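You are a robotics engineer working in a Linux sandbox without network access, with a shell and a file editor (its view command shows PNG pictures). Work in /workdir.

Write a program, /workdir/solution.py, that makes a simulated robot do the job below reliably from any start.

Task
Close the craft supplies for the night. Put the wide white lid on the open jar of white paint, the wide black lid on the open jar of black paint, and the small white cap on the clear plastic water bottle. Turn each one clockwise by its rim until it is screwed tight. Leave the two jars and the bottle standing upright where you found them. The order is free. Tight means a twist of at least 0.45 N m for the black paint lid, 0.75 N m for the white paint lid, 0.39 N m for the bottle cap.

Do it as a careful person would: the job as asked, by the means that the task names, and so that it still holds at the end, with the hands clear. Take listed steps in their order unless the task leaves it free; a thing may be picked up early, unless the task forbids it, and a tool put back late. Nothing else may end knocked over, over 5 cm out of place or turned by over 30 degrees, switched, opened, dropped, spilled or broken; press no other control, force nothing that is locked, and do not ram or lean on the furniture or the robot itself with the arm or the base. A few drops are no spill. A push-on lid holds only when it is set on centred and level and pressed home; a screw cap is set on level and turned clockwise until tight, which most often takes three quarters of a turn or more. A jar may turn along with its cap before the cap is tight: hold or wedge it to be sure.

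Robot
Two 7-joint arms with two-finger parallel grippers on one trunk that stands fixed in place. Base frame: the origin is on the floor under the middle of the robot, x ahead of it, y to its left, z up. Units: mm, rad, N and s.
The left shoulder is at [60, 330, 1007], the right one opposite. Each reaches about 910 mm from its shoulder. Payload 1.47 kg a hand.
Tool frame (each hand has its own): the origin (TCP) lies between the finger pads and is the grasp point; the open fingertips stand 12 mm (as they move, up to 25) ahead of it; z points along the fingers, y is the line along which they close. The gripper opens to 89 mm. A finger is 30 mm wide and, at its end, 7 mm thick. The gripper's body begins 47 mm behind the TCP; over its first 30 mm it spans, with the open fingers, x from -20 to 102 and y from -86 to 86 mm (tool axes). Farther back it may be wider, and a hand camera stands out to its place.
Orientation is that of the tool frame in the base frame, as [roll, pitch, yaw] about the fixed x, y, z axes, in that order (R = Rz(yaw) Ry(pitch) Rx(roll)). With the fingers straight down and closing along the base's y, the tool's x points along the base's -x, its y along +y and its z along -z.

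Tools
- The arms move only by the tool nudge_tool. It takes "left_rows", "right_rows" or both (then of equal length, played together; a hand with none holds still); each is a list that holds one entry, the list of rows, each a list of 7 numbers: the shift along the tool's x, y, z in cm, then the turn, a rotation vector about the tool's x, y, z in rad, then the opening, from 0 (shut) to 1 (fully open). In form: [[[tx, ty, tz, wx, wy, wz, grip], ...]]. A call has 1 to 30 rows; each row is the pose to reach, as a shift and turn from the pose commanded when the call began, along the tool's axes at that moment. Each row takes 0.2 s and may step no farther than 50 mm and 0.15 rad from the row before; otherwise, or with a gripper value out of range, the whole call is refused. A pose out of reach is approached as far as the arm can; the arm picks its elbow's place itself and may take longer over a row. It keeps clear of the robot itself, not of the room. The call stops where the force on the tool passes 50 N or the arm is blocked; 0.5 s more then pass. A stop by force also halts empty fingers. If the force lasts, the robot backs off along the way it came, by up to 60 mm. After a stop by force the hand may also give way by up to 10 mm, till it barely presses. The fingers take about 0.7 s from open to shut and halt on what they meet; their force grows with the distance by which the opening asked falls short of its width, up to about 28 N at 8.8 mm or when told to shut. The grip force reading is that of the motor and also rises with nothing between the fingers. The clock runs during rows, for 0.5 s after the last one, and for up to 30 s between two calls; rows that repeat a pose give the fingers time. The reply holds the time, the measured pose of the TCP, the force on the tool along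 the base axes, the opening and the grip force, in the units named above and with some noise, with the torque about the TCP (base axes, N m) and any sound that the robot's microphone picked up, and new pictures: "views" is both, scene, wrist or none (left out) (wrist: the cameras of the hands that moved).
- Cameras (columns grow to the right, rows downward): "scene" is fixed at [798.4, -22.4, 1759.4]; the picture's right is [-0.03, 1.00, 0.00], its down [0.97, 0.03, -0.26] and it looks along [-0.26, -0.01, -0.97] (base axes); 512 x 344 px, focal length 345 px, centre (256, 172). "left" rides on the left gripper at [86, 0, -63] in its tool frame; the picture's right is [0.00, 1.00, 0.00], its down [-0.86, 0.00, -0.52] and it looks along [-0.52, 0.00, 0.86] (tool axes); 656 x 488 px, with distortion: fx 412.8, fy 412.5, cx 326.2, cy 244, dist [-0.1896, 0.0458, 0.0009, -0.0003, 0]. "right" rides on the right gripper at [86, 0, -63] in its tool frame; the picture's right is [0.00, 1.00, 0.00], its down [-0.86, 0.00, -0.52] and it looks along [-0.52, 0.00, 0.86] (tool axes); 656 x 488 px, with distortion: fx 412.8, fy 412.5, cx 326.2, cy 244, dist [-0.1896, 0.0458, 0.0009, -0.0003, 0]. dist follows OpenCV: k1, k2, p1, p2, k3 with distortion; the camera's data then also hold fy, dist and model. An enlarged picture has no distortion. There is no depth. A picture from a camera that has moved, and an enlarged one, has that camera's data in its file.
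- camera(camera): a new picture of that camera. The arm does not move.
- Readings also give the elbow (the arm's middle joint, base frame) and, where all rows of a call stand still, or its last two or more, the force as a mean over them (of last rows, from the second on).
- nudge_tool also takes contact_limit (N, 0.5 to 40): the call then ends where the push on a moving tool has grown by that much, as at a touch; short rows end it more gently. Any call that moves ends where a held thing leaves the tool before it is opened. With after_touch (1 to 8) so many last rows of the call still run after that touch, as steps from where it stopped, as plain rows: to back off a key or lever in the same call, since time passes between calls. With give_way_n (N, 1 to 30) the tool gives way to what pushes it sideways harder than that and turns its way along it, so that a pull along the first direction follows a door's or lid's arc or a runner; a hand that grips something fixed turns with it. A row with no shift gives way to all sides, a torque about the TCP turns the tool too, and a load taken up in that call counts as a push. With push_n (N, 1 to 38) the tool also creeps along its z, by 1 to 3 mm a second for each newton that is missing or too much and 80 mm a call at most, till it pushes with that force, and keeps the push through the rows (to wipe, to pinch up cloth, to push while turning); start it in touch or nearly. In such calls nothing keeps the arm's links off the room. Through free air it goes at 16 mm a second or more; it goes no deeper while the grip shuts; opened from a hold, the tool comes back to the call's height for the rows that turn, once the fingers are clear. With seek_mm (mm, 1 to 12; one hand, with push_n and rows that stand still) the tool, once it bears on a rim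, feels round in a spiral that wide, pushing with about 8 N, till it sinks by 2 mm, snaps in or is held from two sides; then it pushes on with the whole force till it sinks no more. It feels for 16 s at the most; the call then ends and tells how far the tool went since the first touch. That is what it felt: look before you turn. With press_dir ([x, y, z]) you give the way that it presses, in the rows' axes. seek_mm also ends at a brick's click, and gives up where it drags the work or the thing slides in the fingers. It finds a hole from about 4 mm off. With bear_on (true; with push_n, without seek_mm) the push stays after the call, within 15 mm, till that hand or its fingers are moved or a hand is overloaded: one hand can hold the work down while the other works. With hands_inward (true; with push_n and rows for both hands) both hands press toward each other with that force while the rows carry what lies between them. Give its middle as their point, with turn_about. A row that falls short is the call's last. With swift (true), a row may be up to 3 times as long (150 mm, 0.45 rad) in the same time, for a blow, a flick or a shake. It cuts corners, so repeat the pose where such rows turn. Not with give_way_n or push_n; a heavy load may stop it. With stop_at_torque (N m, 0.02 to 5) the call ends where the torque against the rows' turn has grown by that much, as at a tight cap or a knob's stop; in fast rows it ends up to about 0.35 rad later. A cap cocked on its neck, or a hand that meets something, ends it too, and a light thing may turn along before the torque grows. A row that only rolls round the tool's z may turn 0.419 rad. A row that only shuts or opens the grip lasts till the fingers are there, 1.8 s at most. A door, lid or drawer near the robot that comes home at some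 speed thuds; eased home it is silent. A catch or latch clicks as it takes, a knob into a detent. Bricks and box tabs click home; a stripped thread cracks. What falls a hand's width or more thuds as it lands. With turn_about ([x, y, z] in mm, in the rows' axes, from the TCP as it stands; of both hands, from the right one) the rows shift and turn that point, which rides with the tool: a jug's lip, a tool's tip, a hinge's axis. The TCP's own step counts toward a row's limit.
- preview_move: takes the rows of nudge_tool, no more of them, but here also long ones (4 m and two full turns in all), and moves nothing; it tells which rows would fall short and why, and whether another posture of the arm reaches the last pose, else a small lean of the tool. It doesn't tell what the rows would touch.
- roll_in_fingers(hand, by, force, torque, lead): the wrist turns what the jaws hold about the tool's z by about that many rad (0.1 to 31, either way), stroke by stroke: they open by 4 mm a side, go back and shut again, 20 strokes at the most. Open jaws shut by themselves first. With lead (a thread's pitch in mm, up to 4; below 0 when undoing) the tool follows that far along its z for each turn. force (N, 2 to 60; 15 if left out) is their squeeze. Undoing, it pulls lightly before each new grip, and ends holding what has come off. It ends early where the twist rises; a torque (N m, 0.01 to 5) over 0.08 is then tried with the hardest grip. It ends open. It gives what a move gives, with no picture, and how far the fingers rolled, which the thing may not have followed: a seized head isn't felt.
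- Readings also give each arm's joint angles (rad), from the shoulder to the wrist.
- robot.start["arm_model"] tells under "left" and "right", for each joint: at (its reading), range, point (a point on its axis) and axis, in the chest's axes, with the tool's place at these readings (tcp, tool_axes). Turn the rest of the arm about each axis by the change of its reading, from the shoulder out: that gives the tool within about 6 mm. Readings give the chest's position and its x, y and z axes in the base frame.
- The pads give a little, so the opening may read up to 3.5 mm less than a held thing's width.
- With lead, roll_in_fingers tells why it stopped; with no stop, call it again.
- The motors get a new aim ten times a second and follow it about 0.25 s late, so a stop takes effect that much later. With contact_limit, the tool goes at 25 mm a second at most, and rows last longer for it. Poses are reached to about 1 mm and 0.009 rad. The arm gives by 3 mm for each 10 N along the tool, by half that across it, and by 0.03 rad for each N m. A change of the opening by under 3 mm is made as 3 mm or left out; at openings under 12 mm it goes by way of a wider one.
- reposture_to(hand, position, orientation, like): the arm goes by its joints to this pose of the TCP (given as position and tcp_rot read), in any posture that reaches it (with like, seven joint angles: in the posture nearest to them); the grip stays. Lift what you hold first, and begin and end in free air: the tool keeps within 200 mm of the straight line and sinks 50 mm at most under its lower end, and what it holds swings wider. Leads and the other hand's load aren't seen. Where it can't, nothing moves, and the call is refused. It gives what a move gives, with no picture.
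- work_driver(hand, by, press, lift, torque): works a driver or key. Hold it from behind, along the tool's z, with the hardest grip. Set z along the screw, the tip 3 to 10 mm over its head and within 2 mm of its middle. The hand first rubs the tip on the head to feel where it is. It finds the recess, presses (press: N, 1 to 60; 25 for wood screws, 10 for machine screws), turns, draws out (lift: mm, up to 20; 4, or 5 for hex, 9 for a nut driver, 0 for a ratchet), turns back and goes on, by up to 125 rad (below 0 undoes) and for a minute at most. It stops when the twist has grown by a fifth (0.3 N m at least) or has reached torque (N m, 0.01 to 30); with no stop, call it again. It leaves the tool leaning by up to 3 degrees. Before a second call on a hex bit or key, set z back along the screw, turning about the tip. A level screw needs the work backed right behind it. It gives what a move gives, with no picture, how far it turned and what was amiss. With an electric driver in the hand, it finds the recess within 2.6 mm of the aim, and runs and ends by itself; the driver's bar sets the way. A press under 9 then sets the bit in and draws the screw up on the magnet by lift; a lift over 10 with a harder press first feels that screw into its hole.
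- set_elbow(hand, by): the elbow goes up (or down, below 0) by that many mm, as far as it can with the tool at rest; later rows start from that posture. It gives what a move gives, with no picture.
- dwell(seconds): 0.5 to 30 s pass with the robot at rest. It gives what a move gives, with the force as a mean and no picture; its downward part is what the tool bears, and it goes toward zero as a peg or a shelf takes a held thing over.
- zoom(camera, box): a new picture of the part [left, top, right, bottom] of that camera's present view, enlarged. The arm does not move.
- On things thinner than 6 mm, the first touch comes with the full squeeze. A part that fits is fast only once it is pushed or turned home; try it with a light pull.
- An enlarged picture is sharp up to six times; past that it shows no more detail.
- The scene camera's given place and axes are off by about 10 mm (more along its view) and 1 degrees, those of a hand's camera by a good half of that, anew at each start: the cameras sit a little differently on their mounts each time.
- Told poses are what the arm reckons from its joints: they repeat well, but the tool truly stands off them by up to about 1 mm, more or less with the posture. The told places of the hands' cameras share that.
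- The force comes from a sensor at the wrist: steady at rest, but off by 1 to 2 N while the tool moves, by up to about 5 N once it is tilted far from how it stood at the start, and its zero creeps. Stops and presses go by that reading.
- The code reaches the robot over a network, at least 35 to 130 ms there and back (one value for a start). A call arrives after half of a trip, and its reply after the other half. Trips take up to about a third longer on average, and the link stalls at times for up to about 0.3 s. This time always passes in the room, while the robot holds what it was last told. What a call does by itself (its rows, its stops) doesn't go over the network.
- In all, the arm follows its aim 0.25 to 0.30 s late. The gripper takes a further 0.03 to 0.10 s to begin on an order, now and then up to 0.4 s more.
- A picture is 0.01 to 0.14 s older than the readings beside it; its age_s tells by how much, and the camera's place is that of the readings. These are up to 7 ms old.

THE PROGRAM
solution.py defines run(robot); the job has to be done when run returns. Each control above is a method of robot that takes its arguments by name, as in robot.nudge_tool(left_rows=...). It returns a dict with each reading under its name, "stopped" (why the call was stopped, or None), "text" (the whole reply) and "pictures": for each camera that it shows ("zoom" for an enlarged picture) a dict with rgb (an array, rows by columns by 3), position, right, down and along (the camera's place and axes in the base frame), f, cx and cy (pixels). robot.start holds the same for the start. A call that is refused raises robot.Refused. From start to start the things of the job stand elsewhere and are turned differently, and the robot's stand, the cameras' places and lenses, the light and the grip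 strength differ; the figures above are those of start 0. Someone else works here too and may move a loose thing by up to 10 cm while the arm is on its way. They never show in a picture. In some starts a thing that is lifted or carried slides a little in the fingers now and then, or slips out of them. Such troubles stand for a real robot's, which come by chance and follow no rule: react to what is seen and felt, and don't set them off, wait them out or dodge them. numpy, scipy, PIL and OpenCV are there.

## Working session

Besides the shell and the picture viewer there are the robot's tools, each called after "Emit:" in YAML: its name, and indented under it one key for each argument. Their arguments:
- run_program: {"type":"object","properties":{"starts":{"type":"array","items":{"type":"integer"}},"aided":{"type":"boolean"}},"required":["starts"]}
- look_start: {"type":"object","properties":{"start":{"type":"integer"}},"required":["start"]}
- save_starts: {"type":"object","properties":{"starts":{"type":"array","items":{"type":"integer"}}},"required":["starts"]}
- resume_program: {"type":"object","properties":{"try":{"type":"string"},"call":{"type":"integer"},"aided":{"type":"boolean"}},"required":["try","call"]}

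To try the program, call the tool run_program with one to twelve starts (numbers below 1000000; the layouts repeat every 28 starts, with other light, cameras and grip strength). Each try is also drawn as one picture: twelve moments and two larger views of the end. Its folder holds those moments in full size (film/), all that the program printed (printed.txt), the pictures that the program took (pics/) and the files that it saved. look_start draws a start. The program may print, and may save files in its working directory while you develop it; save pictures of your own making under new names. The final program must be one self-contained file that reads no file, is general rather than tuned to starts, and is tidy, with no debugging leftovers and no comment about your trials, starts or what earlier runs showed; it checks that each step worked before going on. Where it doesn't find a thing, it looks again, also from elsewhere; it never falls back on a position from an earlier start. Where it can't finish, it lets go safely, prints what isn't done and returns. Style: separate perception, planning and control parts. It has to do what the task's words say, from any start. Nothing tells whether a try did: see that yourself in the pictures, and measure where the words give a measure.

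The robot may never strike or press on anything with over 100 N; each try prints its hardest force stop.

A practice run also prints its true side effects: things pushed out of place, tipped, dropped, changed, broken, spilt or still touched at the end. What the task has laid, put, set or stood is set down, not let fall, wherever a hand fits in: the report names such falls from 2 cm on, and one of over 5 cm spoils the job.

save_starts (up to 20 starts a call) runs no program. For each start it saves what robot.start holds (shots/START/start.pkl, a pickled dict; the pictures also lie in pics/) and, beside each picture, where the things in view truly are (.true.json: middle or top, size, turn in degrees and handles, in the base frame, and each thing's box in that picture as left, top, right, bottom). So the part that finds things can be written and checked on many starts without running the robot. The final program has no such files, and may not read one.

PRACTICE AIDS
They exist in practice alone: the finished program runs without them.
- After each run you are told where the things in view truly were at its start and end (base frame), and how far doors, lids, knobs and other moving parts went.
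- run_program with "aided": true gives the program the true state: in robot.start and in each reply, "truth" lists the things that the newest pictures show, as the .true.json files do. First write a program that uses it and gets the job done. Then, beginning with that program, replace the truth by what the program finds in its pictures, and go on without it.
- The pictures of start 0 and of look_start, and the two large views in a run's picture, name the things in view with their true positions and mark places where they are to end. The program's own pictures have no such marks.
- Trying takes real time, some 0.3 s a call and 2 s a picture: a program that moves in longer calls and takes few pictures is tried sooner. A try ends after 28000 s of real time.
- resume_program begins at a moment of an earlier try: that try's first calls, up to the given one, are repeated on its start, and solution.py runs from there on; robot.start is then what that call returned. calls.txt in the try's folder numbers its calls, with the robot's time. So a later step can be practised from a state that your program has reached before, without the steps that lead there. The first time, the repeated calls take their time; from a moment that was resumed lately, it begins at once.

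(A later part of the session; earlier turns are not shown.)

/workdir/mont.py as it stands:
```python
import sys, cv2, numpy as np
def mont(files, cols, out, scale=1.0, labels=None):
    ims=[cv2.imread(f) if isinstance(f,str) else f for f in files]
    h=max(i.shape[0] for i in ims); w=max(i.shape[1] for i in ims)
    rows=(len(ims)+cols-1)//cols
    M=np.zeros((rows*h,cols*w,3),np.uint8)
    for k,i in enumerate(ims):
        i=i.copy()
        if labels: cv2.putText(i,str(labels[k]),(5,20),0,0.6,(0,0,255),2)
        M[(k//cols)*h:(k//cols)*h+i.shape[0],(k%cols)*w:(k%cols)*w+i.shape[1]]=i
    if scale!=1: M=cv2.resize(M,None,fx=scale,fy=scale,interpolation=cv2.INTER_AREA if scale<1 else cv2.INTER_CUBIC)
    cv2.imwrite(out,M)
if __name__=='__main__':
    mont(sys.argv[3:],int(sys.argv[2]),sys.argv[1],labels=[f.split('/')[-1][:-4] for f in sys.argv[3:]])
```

View /workdir/tmp/m1.png

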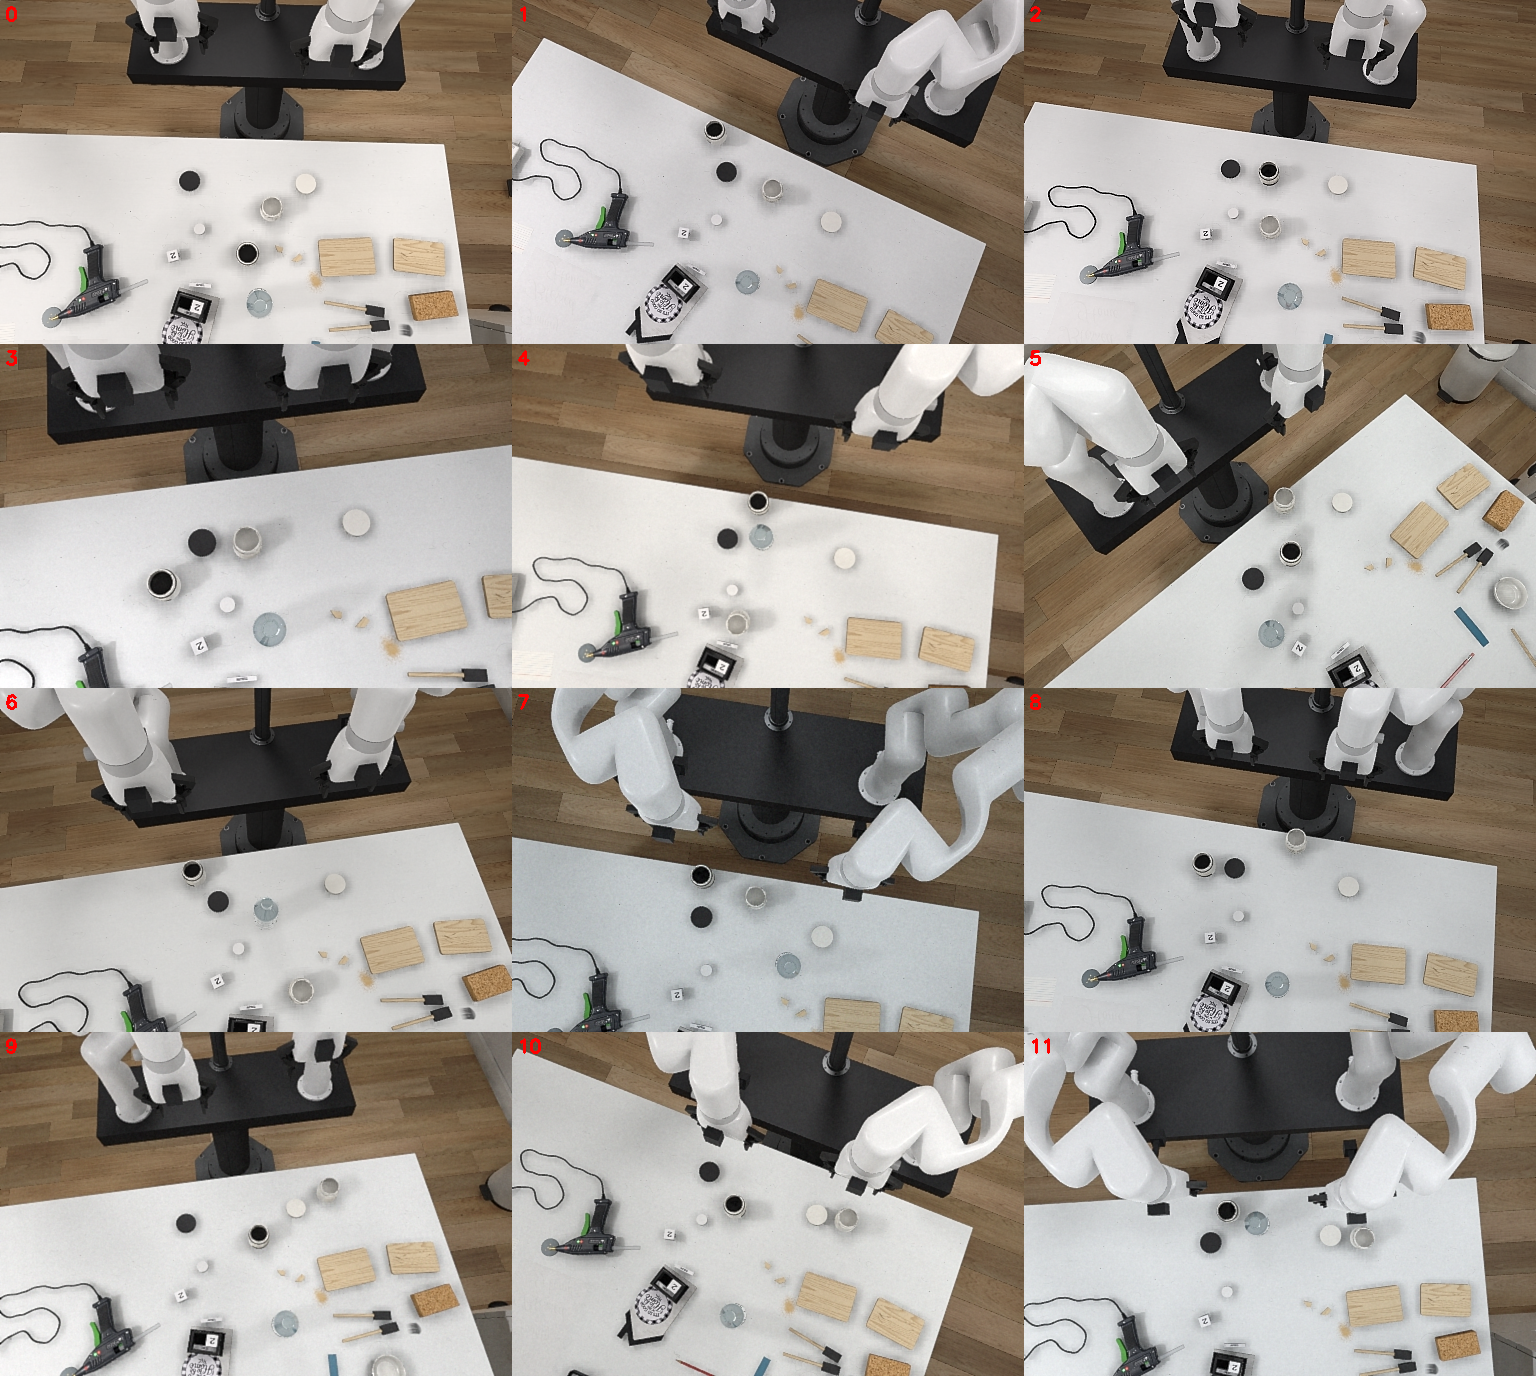

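View /workdir/tmp/m2.png

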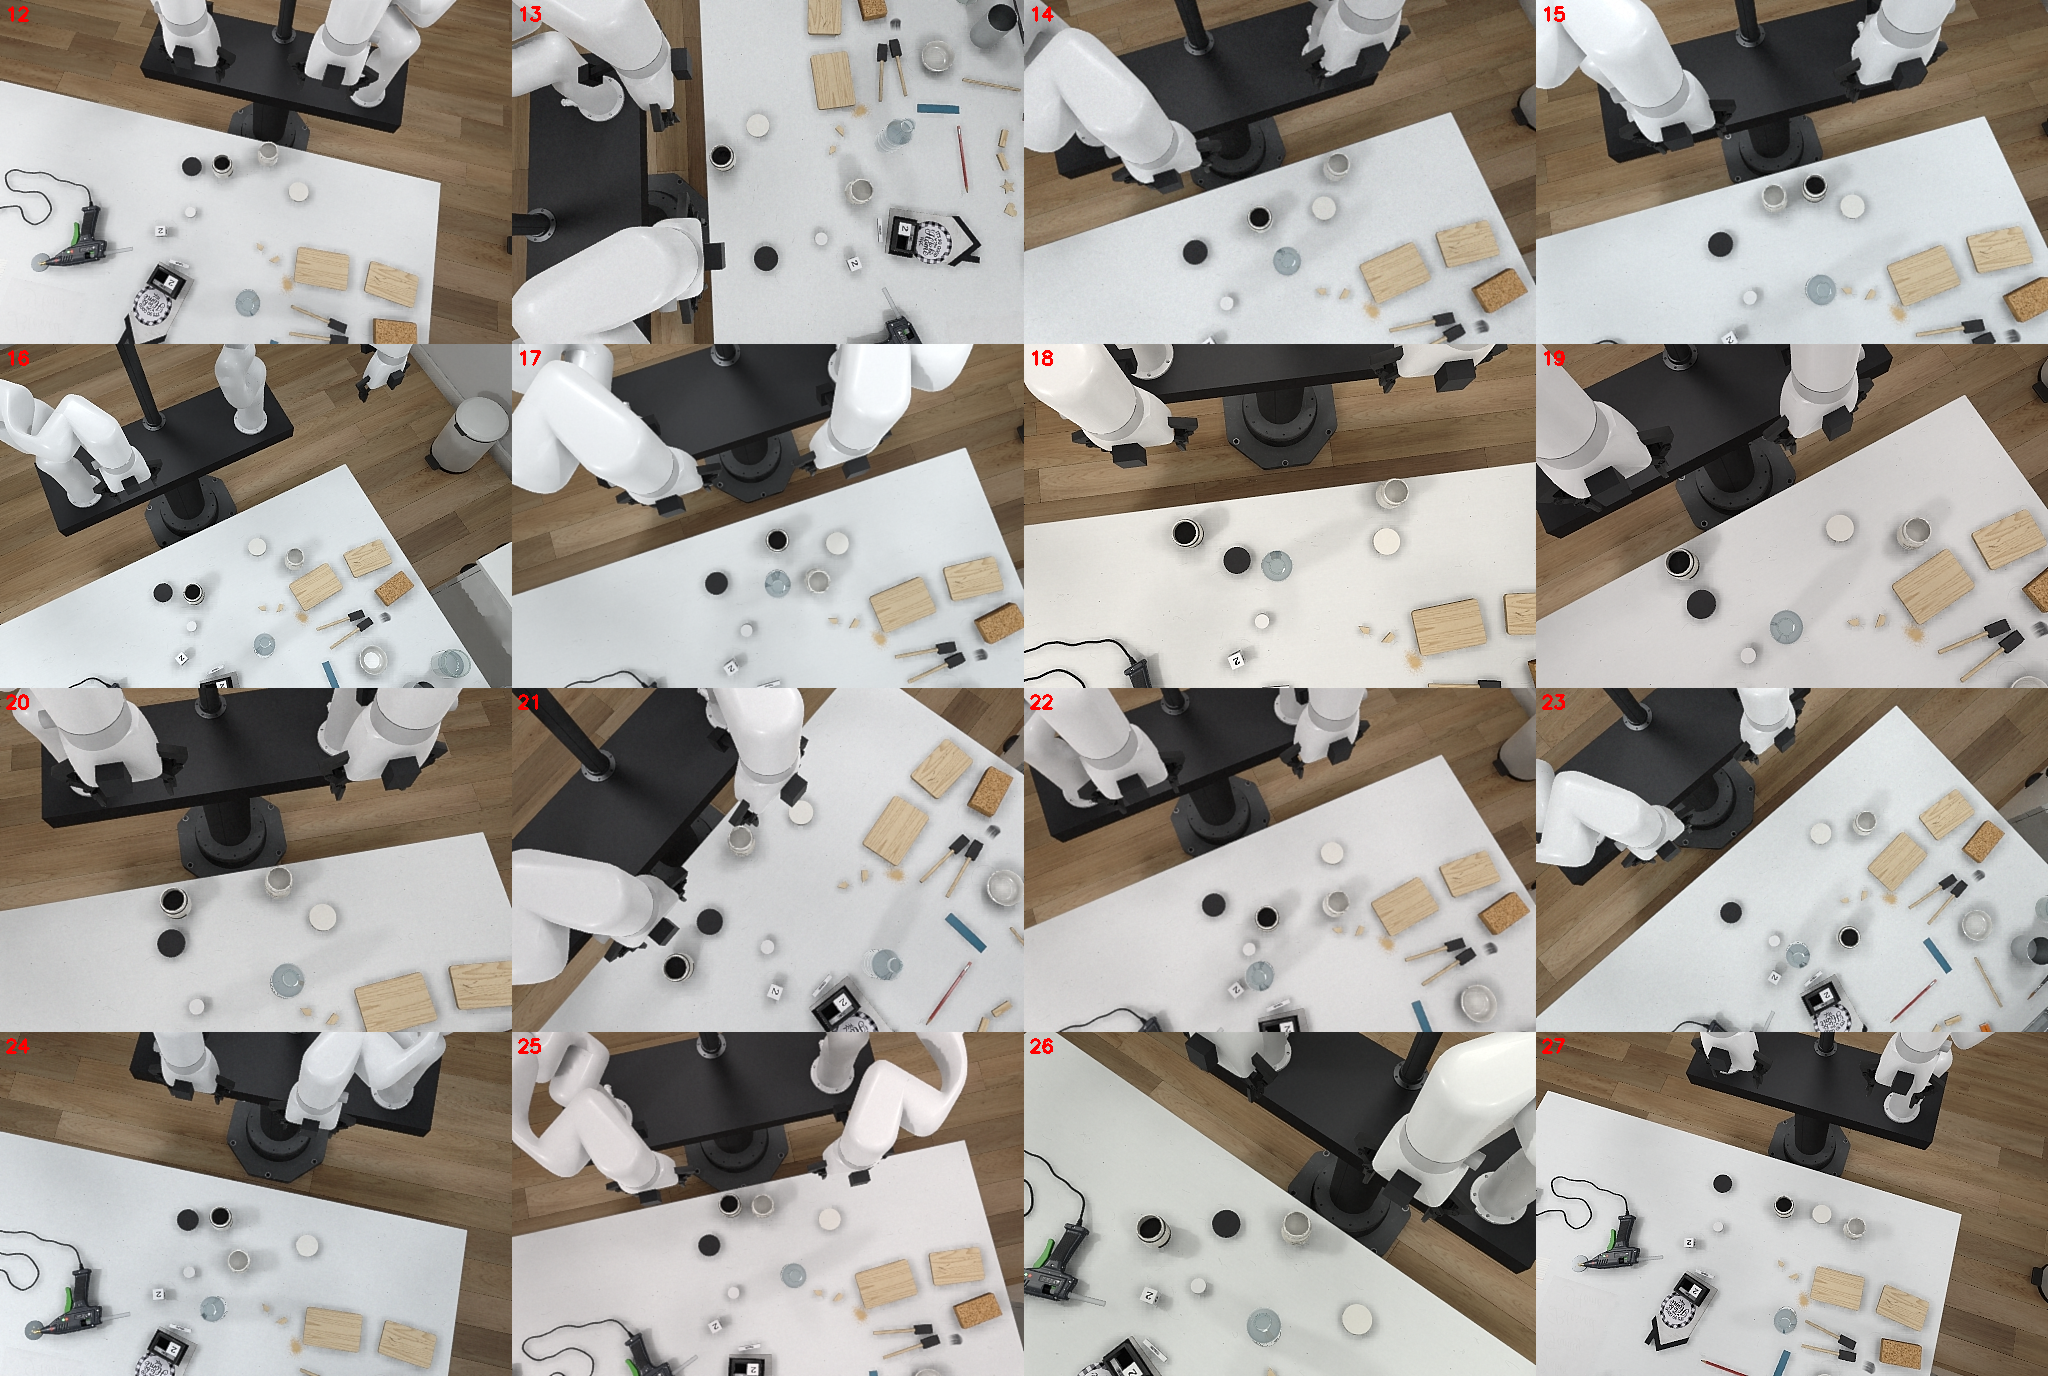

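```bash
cd /workdir; mkdir -p dev; cat > dev/base.py <<'E'
import numpy as np, cv2, pickle, time
from scipy.spatial.transform import Rotation as Rot

def rpy(R): return Rot.from_matrix(R).as_euler('xyz').tolist()
def down(yaw):
    """tool z down, tool x (camera side) toward the base heading yaw"""
    x=np.array([np.cos(yaw),np.sin(yaw),0.]); z=np.array([0,0,-1.])
    return np.column_stack([x,np.cross(z,x),z])
def side(head,tilt):
    z=np.array([np.cos(head)*np.cos(tilt),np.sin(head)*np.cos(tilt),-np.sin(tilt)])
    x=np.array([np.cos(head)*np.sin(tilt),np.sin(head)*np.sin(tilt),np.cos(tilt)])
    return np.column_stack([x,np.cross(z,x),z])
class Rb:
    def __init__(s,robot):
        s.r=robot; s.last=robot.start; s.grip={'left':1.,'right':1.}; s.n=0
        s.cmd={h:s.pose(h) for h in ('left','right')}
    def pose(s,h): return np.array(s.last[h+'_position'],float), Rot.from_euler('xyz',s.last[h+'_tcp_rot']).as_matrix()
    def take(s,rep):
        if 'left_position' in rep: s.last={**s.last,**rep}
        return rep
    def rows(s,h,p,R,g=None,step=40,astep=0.13,n=None):
        p0,R0=s.cmd[h]; g=s.grip[h] if g is None else g
        d=R0.T@(np.array(p,float)-p0); w=Rot.from_matrix(R0.T@R).as_rotvec()
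        n=n or max(1,int(np.ceil(max(np.linalg.norm(d)/step,np.linalg.norm(w)/astep))))
        return [[*(d*k/n/10),*(w*k/n),g] for k in range(1,n+1)]
    def go(s,h,p=None,R=None,g=None,step=40,astep=0.13,hold=0,**kw):
        p=s.cmd[h][0] if p is None else np.array(p,float); R=s.cmd[h][1] if R is None else R
        while True:
            rows=s.rows(h,p,R,g,step,astep)
            part=len(rows)+hold>30
            rows=rows[:30-hold] if part else rows+[rows[-1]]*hold
            k2=dict(kw)
            if part: k2.pop('views',None)
            rep=s.take(s.r.nudge_tool(**{h+'_rows':[[[float(v) for v in r] for r in rows]]},**k2))
            p0,R0=s.cmd[h]; l=np.array(rows[-1])
            s.cmd[h]=(p0+R0@l[:3]*10,R0@Rot.from_rotvec(l[3:6]).as_matrix())
            if g is not None: s.grip[h]=g
            if rep['stopped'] or 'push_n' in kw or 'give_way_n' in kw:
                s.cmd[h]=s.pose(h); return rep
            if not part: return rep
    def show(s,tag,h):
        l=s.last
        print(tag,'t',l['time_s'],'p',l[h+'_position'],'rot',l[h+'_tcp_rot'],'F',l[h+'_ft_force'],'T',l[h+'_wrist_torque'],'w',l[h+'_width'],'gf',l[h+'_grip_force'],'q',l[h+'_joint angles'],'stop',l['stopped'])
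    def keep(s,name,rep):
        pickle.dump({**rep,'state':{k:v for k,v in s.last.items() if k!='pictures'}},open(name+'.pkl','wb'))
E
cat > dev/e1.py <<'E'
def run(robot):
    r=Rb(robot)
    rep=robot.zoom(camera='scene',box=[170,160,330,325]); print(rep['text']); print(rep.keys()); r.keep('z1',rep)
    print({k:(v if k!='rgb' else v.shape) for k,v in rep['pictures']['zoom'].items()})
    rep=r.go('right',[520,-220,900],down(np.pi),views='wrist'); print(rep['text']); r.keep('a1',rep)
    rep=r.go('right',[670,-180,850],down(np.pi),views='wrist'); r.show('cap','right'); r.keep('a2',rep)
    rep=r.go('right',[670,-180,1020],down(np.pi))
    rep=r.go('right',[560,20,1000],down(np.pi))
    rep=r.go('right',[600,20,900],down(np.pi),views='wrist'); r.show('wjar','right'); r.keep('a3',rep)
    rep=r.go('right',[720,-43,1020],down(np.pi),views='wrist'); r.show('bjar','right'); r.keep('a4',rep)
    rep=r.go('right',[830,-10,1020],down(np.pi),views='wrist'); r.show('bottle','right'); r.keep('a5',rep)
    rep=r.go('right',[500,-250,1100],down(np.pi))
    # left hand horizontal, pointing to the right
    rep=r.go('left',[500,150,1050],side(-np.pi/2+0.6,0.9),views='scene'); r.show('L1','left'); print(rep['text'])
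    rep=r.go('left',[450,50,900],side(-np.pi/2+0.3,0.1),views='both'); r.show('L2','left'); r.keep('a6',rep); print(rep['text'])
    rep=r.go('right',[450,-50,1150],down(-np.pi/2),views='both'); r.show('R','right'); r.keep('a7',rep)
E
cat dev/base.py dev/e1.py > solution.py
```

```text
(no output)
```

Emit:
run_program:
  starts: [0]
  aided: true

```text
start 0: the program ran to its end; ended at 24 s after 12 calls; force stops 0; side effects: none; picture: runs/003_start0/film.png
truly, at the start (base frame, mm): white paint jar middle [611.0, 20.0, 793.0], turned -133.0 degrees; black paint jar middle [736.0, -43.0, 793.0], turned -178.0 degrees; water bottle middle [855.0, -10.0, 854.0], turned -144.0 degrees; white paint lid middle [530.0, 120.0, 766.0], turned -90.0 degrees; black paint lid middle [530.0, -220.0, 766.0], turned -90.0 degrees
truly, at the end (base frame, mm): white paint jar middle [611.0, 20.0, 793.0], turned -133.0 degrees; black paint jar middle [736.0, -43.0, 793.0], turned -178.0 degrees; water bottle middle [855.0, -10.0, 854.0], turned -144.0 degrees; white paint lid middle [530.0, 120.0, 766.0], turned -90.0 degrees; wood offcut middle [719.0, 41.0, 764.0], turned -105.0 degrees; black paint lid middle [530.0, -220.0, 766.0], turned -90.0 degrees; wood offcut middle [745.0, 93.0, 764.0], turned -50.0 degrees; bottle cap middle [670.0, -180.0, 768.0], turned -90.0 degrees; blank plaque middle [735.0, 230.0, 766.0], turned -86.0 degrees; high digit cube middle [745.0, -245.0, 774.0], turned -73.0 degrees
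truly, parts that move: loaded glue stick slides from 0 (shut) to 126 (open) mm: 0 at the start, 0 to 0 on the way, 0 at the end; glue gun trigger turns from 0 (shut) to 17 (open) degrees: -0 at the start, -0 to -0 on the way, -0 at the end
[0.777, 0.681, -0.298, 1.297, 0.201, 1.194, -2.674] stop None
bjar t 10.4 p [674.8, -20.6, 974.3] rot [3.141, 0.0, -3.141] F [0.1, 0.4, -0.2] T [-0.07, 0.01, 0.0] w 88.8 gf 0.0 q [0.513, 1.082, -0.257, 0.361, 0.229, 1.707, -2.717] stop None
bottle t 11.4 p [675.2, -19.2, 973.9] rot [3.14, 0.001, -3.141] F [-0.4, 0.0, 0.6] T [0.0, -0.05, 0.0] w 88.8 gf 0.0 q [0.515, 1.042, -0.208, 0.436, 0.18, 1.669, -2.714] stop None
L1 t 18.7 p [499.8, 150.2, 1049.8] rot [3.142, -0.674, -0.969] F [0.1, -0.8, -1.7] T [-0.03, -0.08, 0.04] w 88.8 gf 0.1 q [0.384, -0.356, -0.119, 2.372, 0.621, 0.682, -1.11] stop None
time_s: 18.7
left_position: [499.8, 150.2, 1049.8]
left_tcp_rot: [3.142, -0.674, -0.969]
left_ft_force: [0.1, -0.8, -1.7]
left_wrist_torque: [-0.03, -0.08, 0.04]
left_width: 88.8
left_grip_force: 0.1
left_joint angles: [0.384, -0.356, -0.119, 2.372, 0.621, 0.682, -1.11]
left_elbow: [12.9, 355.9, 1300.0]
right_position: [345.1, -259.6, 1052.6]
right_tcp_rot: [3.14, 0.001, 3.14]
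right_ft_force: [-0.3, 0.1, 0.2]
right_wrist_torque: [-0.02, -0.05, 0.0]
right_width: 88.8
right_grip_force: 0.2
right_joint angles: [0.641, -0.675, -0.286, 2.354, -0.178, 1.442, -2.702]
right_elbow: [-46.1, -428.1, 1267.0]
left joints allow a turn about the tool's z of: [3.142, -4.363]
chest position: [0.1, 0.0, 1006.9]
chest axes: [[1.0, 0.0, 0.0], [0.0, 1.0, 0.0], [0.0, 0.0, 1.0]]
L2 t 20.7 p [450.2, 50.2, 900.0] rot [-3.089, -1.468, -1.321] F [-0.6, -1.0, -2.6] T [-0.37, -0.11, 0.14] w 88.8 gf 0.1 q [0.672, 0.194, -0.471, 2.595, 2.039, 1.368, -2.773] stop None
time_s: 20.7
left_position: [450.2, 50.2, 900.0]
left_tcp_rot: [-3.089, -1.468, -1.321]
left_ft_force: [-0.6, -1.0, -2.6]
left_wrist_torque: [-0.37, -0.11, 0.14]
left_width: 88.8
left_grip_force: 0.1
left_joint angles: [0.672, 0.194, -0.471, 2.595, 2.039, 1.368, -2.773]
left_elbow: [154.8, 285.0, 1286.0]
right_position: [345.1, -259.6, 1052.6]
right_tcp_rot: [3.14, 0.001, 3.14]
right_ft_force: [-0.5, 0.0, 0.0]
right_wrist_torque: [-0.01, -0.07, 0.0]
right_width: 88.8
right_grip_force: 0.0
right_joint angles: [0.641, -0.675, -0.286, 2.356, -0.18, 1.44, -2.702]
right_elbow: [-46.9, -428.0, 1267.0]
left joints allow a turn about the tool's z of: [0.175, -5.76]
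chest position: [0.1, 0.0, 1006.9]
chest axes: [[1.0, 0.0, 0.0], [0.0, 1.0, 0.0], [0.0, 0.0, 1.0]]
R t 24.1 p [295.7, -59.9, 1102.6] rot [3.141, 0.005, -1.571] F [0.5, 0.0, 0.5] T [-0.01, 0.07, 0.0] w 88.8 gf 0.1 q [2.487, -1.058, -0.855, 1.967, -0.773, 1.911, -3.06] stop None
```

```bash
cd /workdir; ls -R runs/003_start0; cat runs/003_start0/calls.txt; head -c 3500 runs/003_start0/printed.txt
```

```text
runs/003_start0:
a1.pkl
a2.pkl
a3.pkl
a4.pkl
a5.pkl
a6.pkl
a7.pkl
calls.txt
film
film.png
pics
printed.txt
solution.py
z1.pkl

runs/003_start0/film:
00_0s.png
01_6s.png
02_6s.png
03_11s.png
04_11s.png
05_19s.png
06_19s.png
07_21s.png
08_21s.png
09_24s.png
10_24s.png
11_24s.png

runs/003_start0/pics:
000_left.json
000_left.png
000_right.json
000_right.png
000_scene.json
000_scene.png
001_zoom.json
001_zoom.png
002_right.json
002_right.png
003_right.json
003_right.png
007_right.json
007_right.png
008_right.json
008_right.png
009_right.json
009_right.png
012_scene.json
012_scene.png
013_left.json
013_left.png
013_scene.json
013_scene.png
014_right.json
014_right.png
014_scene.json
014_scene.png
1 0.1 s zoom
2 2.4 s nudge_tool
3 4.1 s nudge_tool
4 5.9 s nudge_tool
5 7.7 s nudge_tool
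6 8.9 s nudge_tool
7 10.4 s nudge_tool
8 11.4 s nudge_tool
9 14.5 s nudge_tool
10 18.7 s nudge_tool
11 20.7 s nudge_tool
12 24.1 s nudge_tool
2.08 times; it has an f, cx and cy of its own
dict_keys(['stopped', 'text', '2.08 times; it has an f, cx and cy of its own', 'truth', 'pictures'])
{'position': array([ 798.4,  -22.4, 1759.4]), 'right': array([-0.0274,  0.9996,  0.    ]), 'down': array([ 0.9651,  0.0264, -0.2606]), 'along': array([-0.2605, -0.0071, -0.9654]), 'f': 718.9, 'cx': 268.5, 'cy': 25.0, 'age_s': 0.109, 'rgb': (344, 512, 3)}
time_s: 2.4
left_position: [373.5, 117.5, 1123.4]
left_tcp_rot: [-3.142, 0.0, 3.141]
left_ft_force: [0.0, -0.1, -0.1]
left_wrist_torque: [0.01, 0.0, 0.0]
left_width: 88.8
left_grip_force: 0.1
left_joint angles: [0.7, -0.319, -0.084, 1.915, -0.026, 1.545, -2.52]
left_elbow: [31.1, 361.0, 1302.0]
right_position: [519.3, -220.4, 899.9]
right_tcp_rot: [3.141, -0.002, 3.14]
right_ft_force: [-0.1, -0.3, 0.5]
right_wrist_torque: [0.03, 0.0, 0.0]
right_width: 88.8
right_grip_force: 0.2
right_joint angles: [1.124, 0.143, -0.915, 2.136, 0.143, 0.925, -3.012]
right_elbow: [129.0, -282.1, 1291.8]
right joints allow a turn about the tool's z of: [6.283, 0.0]
chest position: [-0.0, 0.0, 1006.9]
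chest axes: [[1.0, 0.0, 0.0001], [0.0, 1.0, 0.0], [-0.0001, 0.0, 1.0]]
cap t 4.1 p [669.6, -180.3, 849.7] rot [-3.14, -0.002, 3.14] F [0.2, -0.1, 0.5] T [0.0, 0.02, 0.0] w 88.8 gf 0.0 q [0.525, 0.686, -0.384, 1.459, 0.276, 1.052, -3.058] stop None
wjar t 8.9 p [600.5, 19.8, 900.9] rot [3.141, 0.0, -3.141] F [0.4, 0.8, 0.7] T [-0.11, 0.04, 0.01] w 88.8 gf 0.0 q [0.777, 0.681, -0.298, 1.297, 0.201, 1.194, -2.674] stop None
bjar t 10.4 p [674.8, -20.6, 974.3] rot [3.141, 0.0, -3.141] F [0.1, 0.4, -0.2] T [-0.07, 0.01, 0.0] w 88.8 gf 0.0 q [0.513, 1.082, -0.257, 0.361, 0.229, 1.707, -2.717] stop None
bottle t 11.4 p [675.2, -19.2, 973.9] rot [3.14, 0.001, -3.141] F [-0.4, 0.0, 0.6] T [0.0, -0.05, 0.0] w 88.8 gf 0.0 q [0.515, 1.042, -0.208, 0.436, 0.18, 1.669, -2.714] stop None
L1 t 18.7 p [499.8, 150.2, 1049.8] rot [3.142, -0.674, -0.969] F [0.1, -0.8, -1.7] T [-0.03, -0.08, 0.04] w 88.8 gf 0.1 q [0.384, -0.356, -0.119, 2.372, 0.621, 0.682, -1.11] stop None
time_s: 18.7
left_position: [499.8, 150.2, 1049.8]
left_tcp_rot: [3.142, -0.674, -0.969]
left_ft_force: [0.1, -0.8, -1.7]
left_wrist_torque: [-0.03, -0.08, 0.04]
left_width: 88.8
left_grip_force: 0.1
left_joint angles: [0.384, -0.356, -0.119, 2.372, 0.621, 0.682, -1.11]
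left_elbow: [12.9, 355.9, 1300.0]
right_position: [345.1, -259.6, 1052.6]
right_tcp_rot: [3.14, 0.001, 3.14]
right_ft_force: [-0.3, 0.1, 0.2]
right_wrist_torque: [-0.02, -0.05, 0.0]
right_width: 88.8
right_grip_force: 0.2
right_joint angles: [0.641, -0.675, -0.286, 2.354, -0.178, 1.442, -2.702]
right_elbow: [-46.1, -428.1, 1267.0]
left joints allow a turn about the tool's z of: [3.142, -4.363]
chest position: [0.1, 0.0, 1006.9]
chest axes: [[1.0, 0.0, 0.0], [0.0, 1.0, 0.0], [0.0, 0.0, 1.0]]
L2 t 20.7 p [450.2, 50.2, 900.0] rot [-3.089, -1.468, -1.321] F [-0.6, -1.0, -2.6] T [-0.37, -0.11, 0.14] w 88.8 gf 0.1 q [0.672, 0.194, -0.471, 2.595, 2.039, 1.368, -2.773] stop None
time_s: 20.7
left_position: [450.2, 50.2, 900.0]
left_tcp_rot: [-3.089, -1.468, -1.321]
left_ft_force: [-0.6, -1.0, -2.6]
left_wrist_torque: [-0.37, -0.11, 0.14]
left_width: 88.8
left_grip_force: 0.1
left_joint angles: [0.672, 0.194, -0.471, 2.595, 2.039, 1.368, -2.773]
left_elbow: [154.8, 285.0, 1286.0]
right_position: [345.1, -259.6, 1052.6]
right_tcp_rot: [3.14, 0.001, 3.14]
right_ft_force: [-0.5, 0.0, 0.0]
right_wrist_torque: [-0.01, -0.07, 0.0]
right_width: 88.8
right_grip_force:
```

View /workdir/runs/003_start0/film.png

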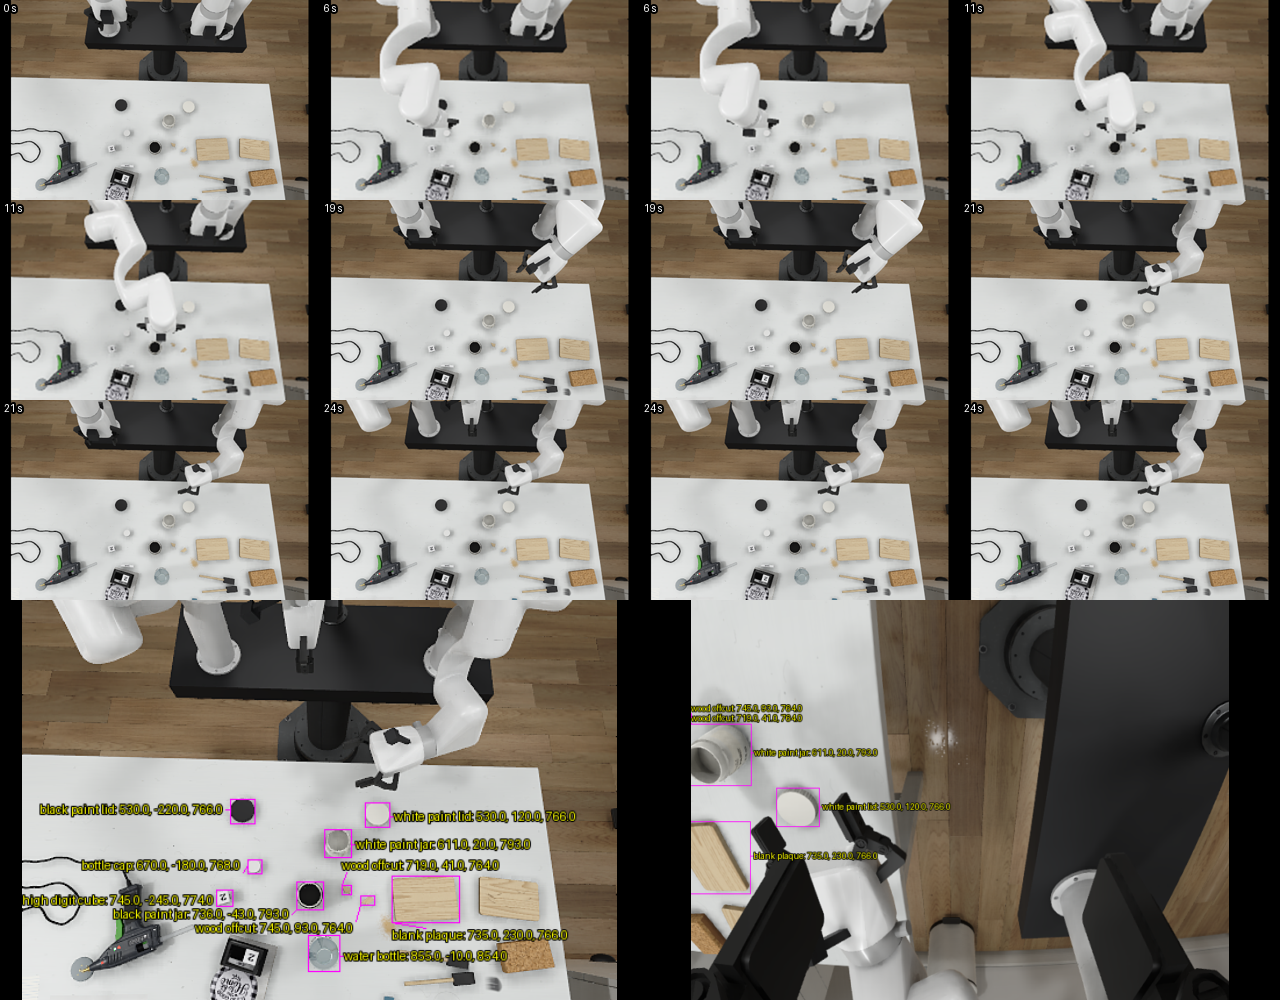

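```bash
cd /workdir; R=runs/003_start0/pics; python3 mont.py tmp/m.png 3 $R/001_zoom.png $R/002_right.png $R/003_right.png $R/007_right.png $R/009_right.png $R/013_left.png
```

```text
(no output)
```

View /workdir/tmp/m.png

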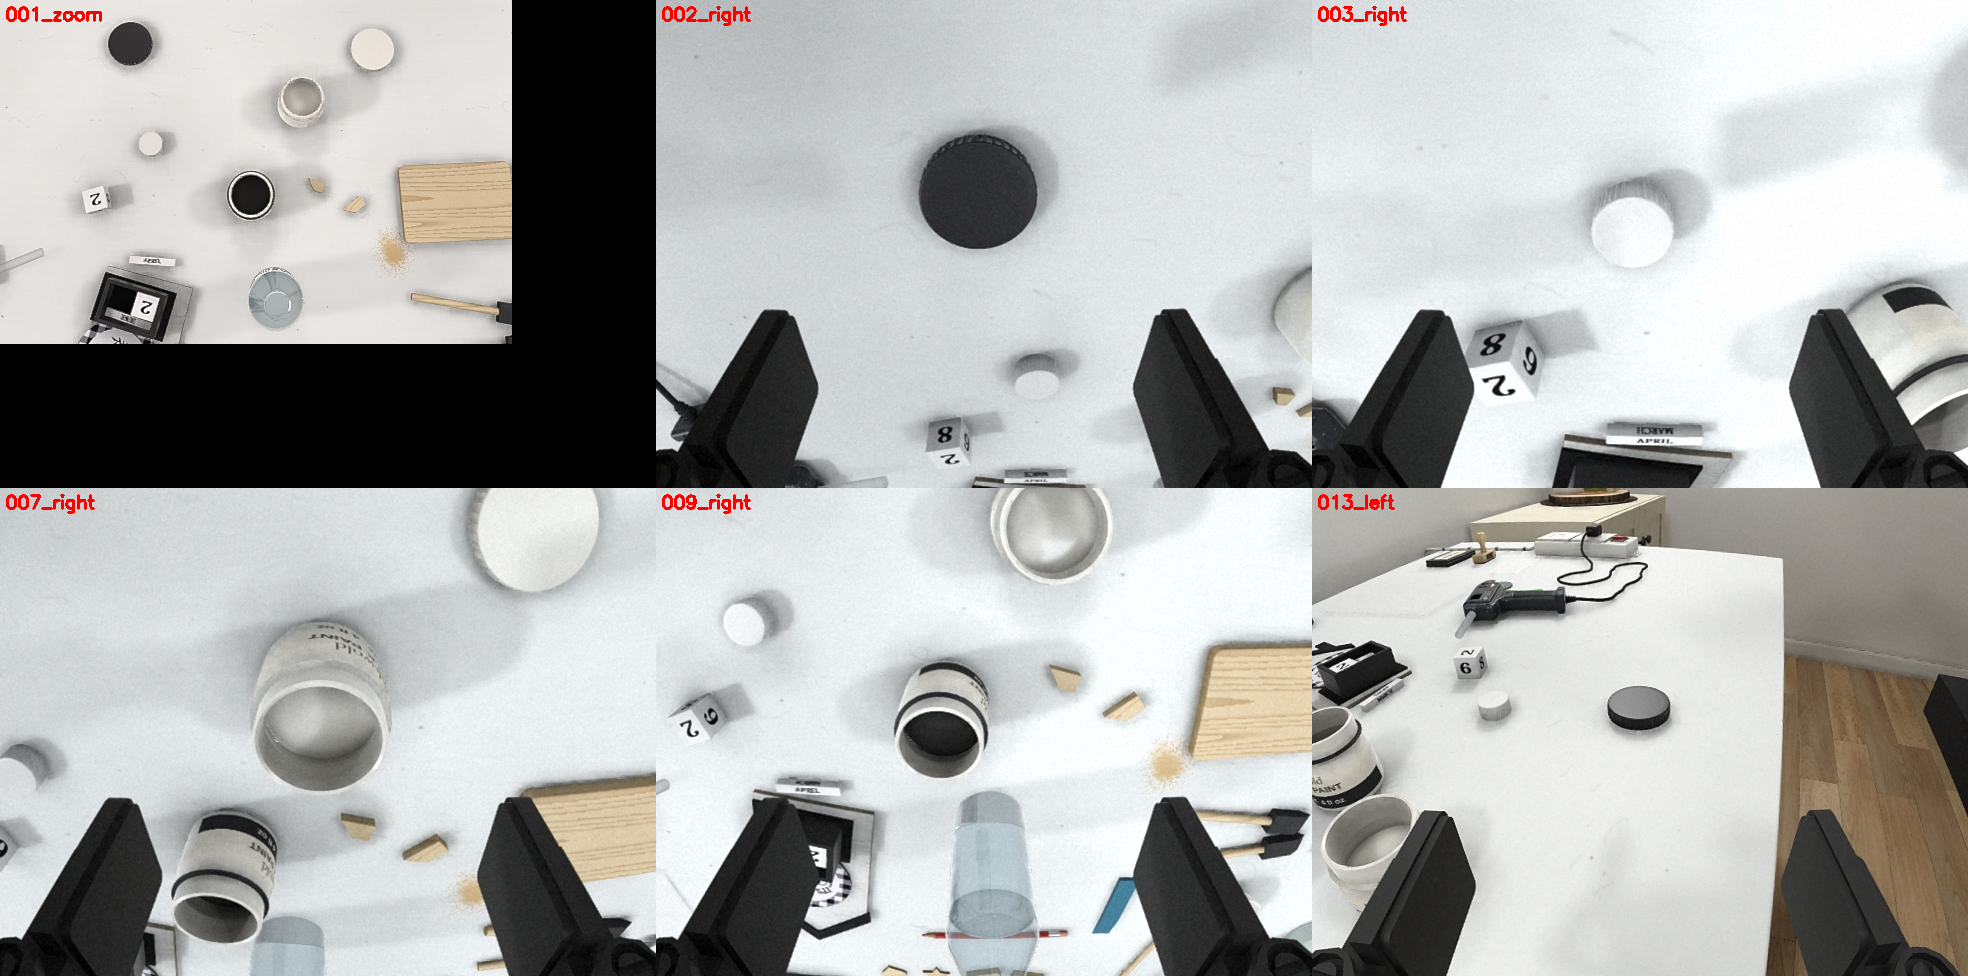

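```bash
cd /workdir; cat > dev/kin.py <<'E'
import numpy as np, pickle
from scipy.spatial.transform import Rotation as Rot
def skew(a): return np.array([[0,-a[2],a[1]],[a[2],0,-a[0]],[-a[1],a[0],0]])
class Arm:
    def __init__(s,start,h):
        m=start['arm_model'][h]; c=np.array(start['chest position'])
        s.at=np.array(m['at']); s.ax=np.array(m['axis']); s.ax/=np.linalg.norm(s.ax,axis=1)[:,None]
        s.pt=np.array(m['point'])+c; s.rng=np.array(m['range']); s.tcp=np.array(m['tcp'])+c; s.R=np.array(m['tool_axes']).T
        s.K=[skew(a) for a in s.ax]; s.K2=[k@k for k in s.K]
    def fk(s,q):
        R=np.eye(3); t=np.zeros(3); A=np.empty((7,3)); P=np.empty((7,3))
        for i in range(7):
            A[i]=R@s.ax[i]; P[i]=R@s.pt[i]+t
            d=q[i]-s.at[i]; Ri=np.eye(3)+np.sin(d)*s.K[i]+(1-np.cos(d))*s.K2[i]
            t=t+R@(s.pt[i]-Ri@s.pt[i]); R=R@Ri
        return R@s.tcp+t,R@s.R,A,P
    def ik(s,p,R,q0,it=60,m=0.05):
        q=np.array(q0,float)
        for _ in range(it):
            p1,R1,A,P=s.fk(q)
            e=np.r_[(p-p1)/300,Rot.from_matrix(R@R1.T).as_rotvec()]
            if np.abs(e).max()<1e-3: return q,True
            J=np.vstack([np.cross(A,p1-P).T/300,A.T])
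            dq=J.T@np.linalg.solve(J@J.T+1e-3*np.eye(6),e)
            dq*=min(1,0.3/np.abs(dq).max())
            q=np.clip(q+dq,s.rng[:,0]+m,s.rng[:,1]-m)
        return q,False
E
cat > tmp/k1.py <<'E'
import sys; sys.path.insert(0,'dev')
from kin import *; from base import *
st=pickle.load(open('shots/0/start.pkl','rb'))
L=Arm(st,'left'); Rr=Arm(st,'right')
print(L.fk([0.672, 0.194, -0.471, 2.595, 2.039, 1.368, -2.773])[:2])
print(Rr.fk([0.513, 1.082, -0.257, 0.361, 0.229, 1.707, -2.717]))
for a in (L,Rr):
    p,R,A,P=a.fk(np.zeros(7)); print(p,R,A,P,sep='\n')
E
python3 tmp/k1.py
cat > dev/e2.py <<'E'
def run(robot):
    r=Rb(robot)
    r.go('right',[420,-330,1100],down(np.pi))
    rep=r.go('left',[450,60,1100],side(-np.pi/2,0.0)); r.show('L','left')
    # right camera looks at the left hand from the side/front/top
    for k,(p,R) in enumerate([([330,-120,1300],side(np.pi/2-0.3,0.2)),([450,-150,1020],side(np.pi/2,-0.5))]):
        pr=robot.preview_move(right_rows=[r.rows('right',p,R,n=1)]); print(pr['text'])
    r.go('right',[450,-200,1100],side(0.5,0.8)); r.show('R','right')
    rep=r.go('right',[450,-150,1060],side(np.pi/2,-0.45),views='both'); r.show('R','right'); r.keep('front',rep)
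    rep=r.go('left',g=0.69,hold=4,views='wrist'); r.keep('l69',rep)
    rep=robot.camera(camera='right'); r.keep('front69',rep)
    # left hand pointing forward, seen from its right side
    r.go('right',[400,-200,1060],side(np.pi/2,-0.45))
    rep=r.go('left',[560,200,1100],side(0.0,0.0)); r.show('L','left')
    rep=r.go('right',[440,-80,1080],side(np.pi/2,-0.5),views='both'); r.show('R','right'); r.keep('side',rep)
    rep=r.go('left',[560,200,1100],side(0.0,0.0)@Rot.from_rotvec([0,0,-np.pi/2]).as_matrix()); r.show('L','left')
    rep=robot.camera(camera='right'); r.keep('top',rep)
    rep=r.go('left',g=1,hold=4)
    rep=robot.camera(camera='right'); r.keep('top_open',rep)
    rep=r.go('left',g=0.36,hold=4)
    rep=robot.camera(camera='right'); r.keep('top_36',rep)
    r.go('left',[450,330,1150],side(0.0,0.5),g=1)
    r.go('right',[450,-200,1000],side(0.6,0.2)); r.show('R','right')
    rep=r.go('right',[520,-130,830],side(0.6,0.1),views='both'); r.show('R','right'); r.keep('jars',rep)
    for k,b in enumerate([[100,50,330,250],[330,50,560,250]]):
        pass
    rep=r.go('right',[640,-160,900],side(0.6,0.0),views='both'); r.show('R','right'); r.keep('bottle',rep)
E
python3 - <<'E'
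s=open('/workdir/dev/base.py').read()
s=s.replace("if rep['stopped'] or 'push_n' in kw","if rep['stopped'] or np.linalg.norm(s.pose(h)[0]-s.cmd[h][0])>6 or 'push_n' in kw")
open('/workdir/dev/base.py','w').write(s)
E
cat dev/base.py dev/e2.py > solution.py
```

```text
(array([450.21323401,  49.67149481, 900.18147935]), array([[ 0.02509371, -0.95526199,  0.29469469],
       [-0.09982698, -0.29570849, -0.95004793],
       [ 0.9946884 , -0.00557825, -0.10278133]]))
(array([675.26163926, -20.67452427, 975.00808009]), array([[-0.99999629,  0.00230831,  0.00159454],
       [ 0.00231004,  0.99999691,  0.00110417],
       [-0.00159193,  0.00110803, -0.99999817]]), array([[ 0.00000000e+00,  0.00000000e+00,  1.00000000e+00],
       [-4.90848726e-01,  8.71244816e-01,  0.00000000e+00],
       [ 7.69201245e-01,  4.33373368e-01,  4.69592343e-01],
       [-3.70708204e-01,  9.01220556e-01, -2.24448074e-01],
       [ 9.03504211e-01,  4.05843943e-01,  1.37734650e-01],
       [-4.09891763e-01,  9.12134070e-01,  4.24926050e-04],
       [ 1.59454311e-03,  1.10417464e-03, -9.99998119e-01]]), array([[  60.1       , -330.        , 1006.9       ],
       [  60.1       , -330.        , 1006.9       ],
       [ 285.44257197, -203.01752411, 1144.52498347],
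       [ 312.75296789, -202.92925667, 1099.65991371],
       [ 605.54926265,  -52.15564479, 1221.6406816 ],
       [ 605.54926265,  -52.15564479, 1221.6406816 ],
       [ 674.97781125,  -20.85483274, 1124.80770269]]))
[ -40.98829574  330.02632919 1889.16838543]
[[-1.00000006e+00  1.18846477e-05  1.29118082e-05]
 [-1.18845876e-05 -1.00000004e+00  4.73399604e-06]
 [ 1.29118650e-05  4.67384271e-06  1.00000002e+00]]
[[ 0.00000000e+00  0.00000000e+00 -1.00000000e+00]
 [ 6.09288524e-05  9.99999998e-01  0.00000000e+00]
 [ 7.50271698e-05  3.80639837e-05 -9.99999996e-01]
 [ 4.02294104e-06  1.00000000e+00  1.98044886e-05]
 [-6.52185708e-05  1.13749712e-05 -9.99999998e-01]
 [ 2.62641869e-06  1.00000000e+00 -2.11148334e-05]
 [-1.29118079e-05 -4.73399594e-06 -1.00000000e+00]]
[[  60.1         330.         1006.9       ]
 [  60.1         330.         1006.9       ]
 [  60.07072404  329.96336151 1299.91200965]
 [ 112.60378401  330.04581357 1299.88351567]
 [  35.07380233  329.99567101 1642.37974839]
 [  35.07380233  329.99567101 1642.37974839]
 [ -40.92018993  330.02559986 1739.36836754]]
[ -40.88716219 -329.97128743 1889.18596876]
[[-1.00000022e+00  9.21971089e-05  4.87600891e-05]
 [-9.21707574e-05 -1.00000018e+00 -7.46654639e-05]
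 [ 4.86932156e-05 -7.48499693e-05  1.00000005e+00]]
[[ 0.00000000e+00  0.00000000e+00  1.00000000e+00]
 [-6.36387358e-05  9.99999998e-01  0.00000000e+00]
 [-3.26612773e-05  1.28476042e-05  9.99999999e-01]
 [-1.84628765e-05  1.00000000e+00  3.83114457e-06]
 [-1.44901277e-05 -9.96274309e-05  9.99999995e-01]
 [-4.06950386e-05  9.99999999e-01  3.30741517e-06]
 [ 4.87600866e-05 -7.46654602e-05  9.99999996e-01]]
[[  60.1        -330.         1006.9       ]
 [  60.1        -330.         1006.9       ]
 [  60.04731235 -329.97629385 1299.89224676]
 [ 112.57101049 -329.95008492 1299.871112  ]
 [  35.02916938 -329.99288745 1642.40420682]
 [  35.02916938 -329.99288745 1642.40420682]
 [ -40.93939884 -329.94509973 1739.38598016]]
```

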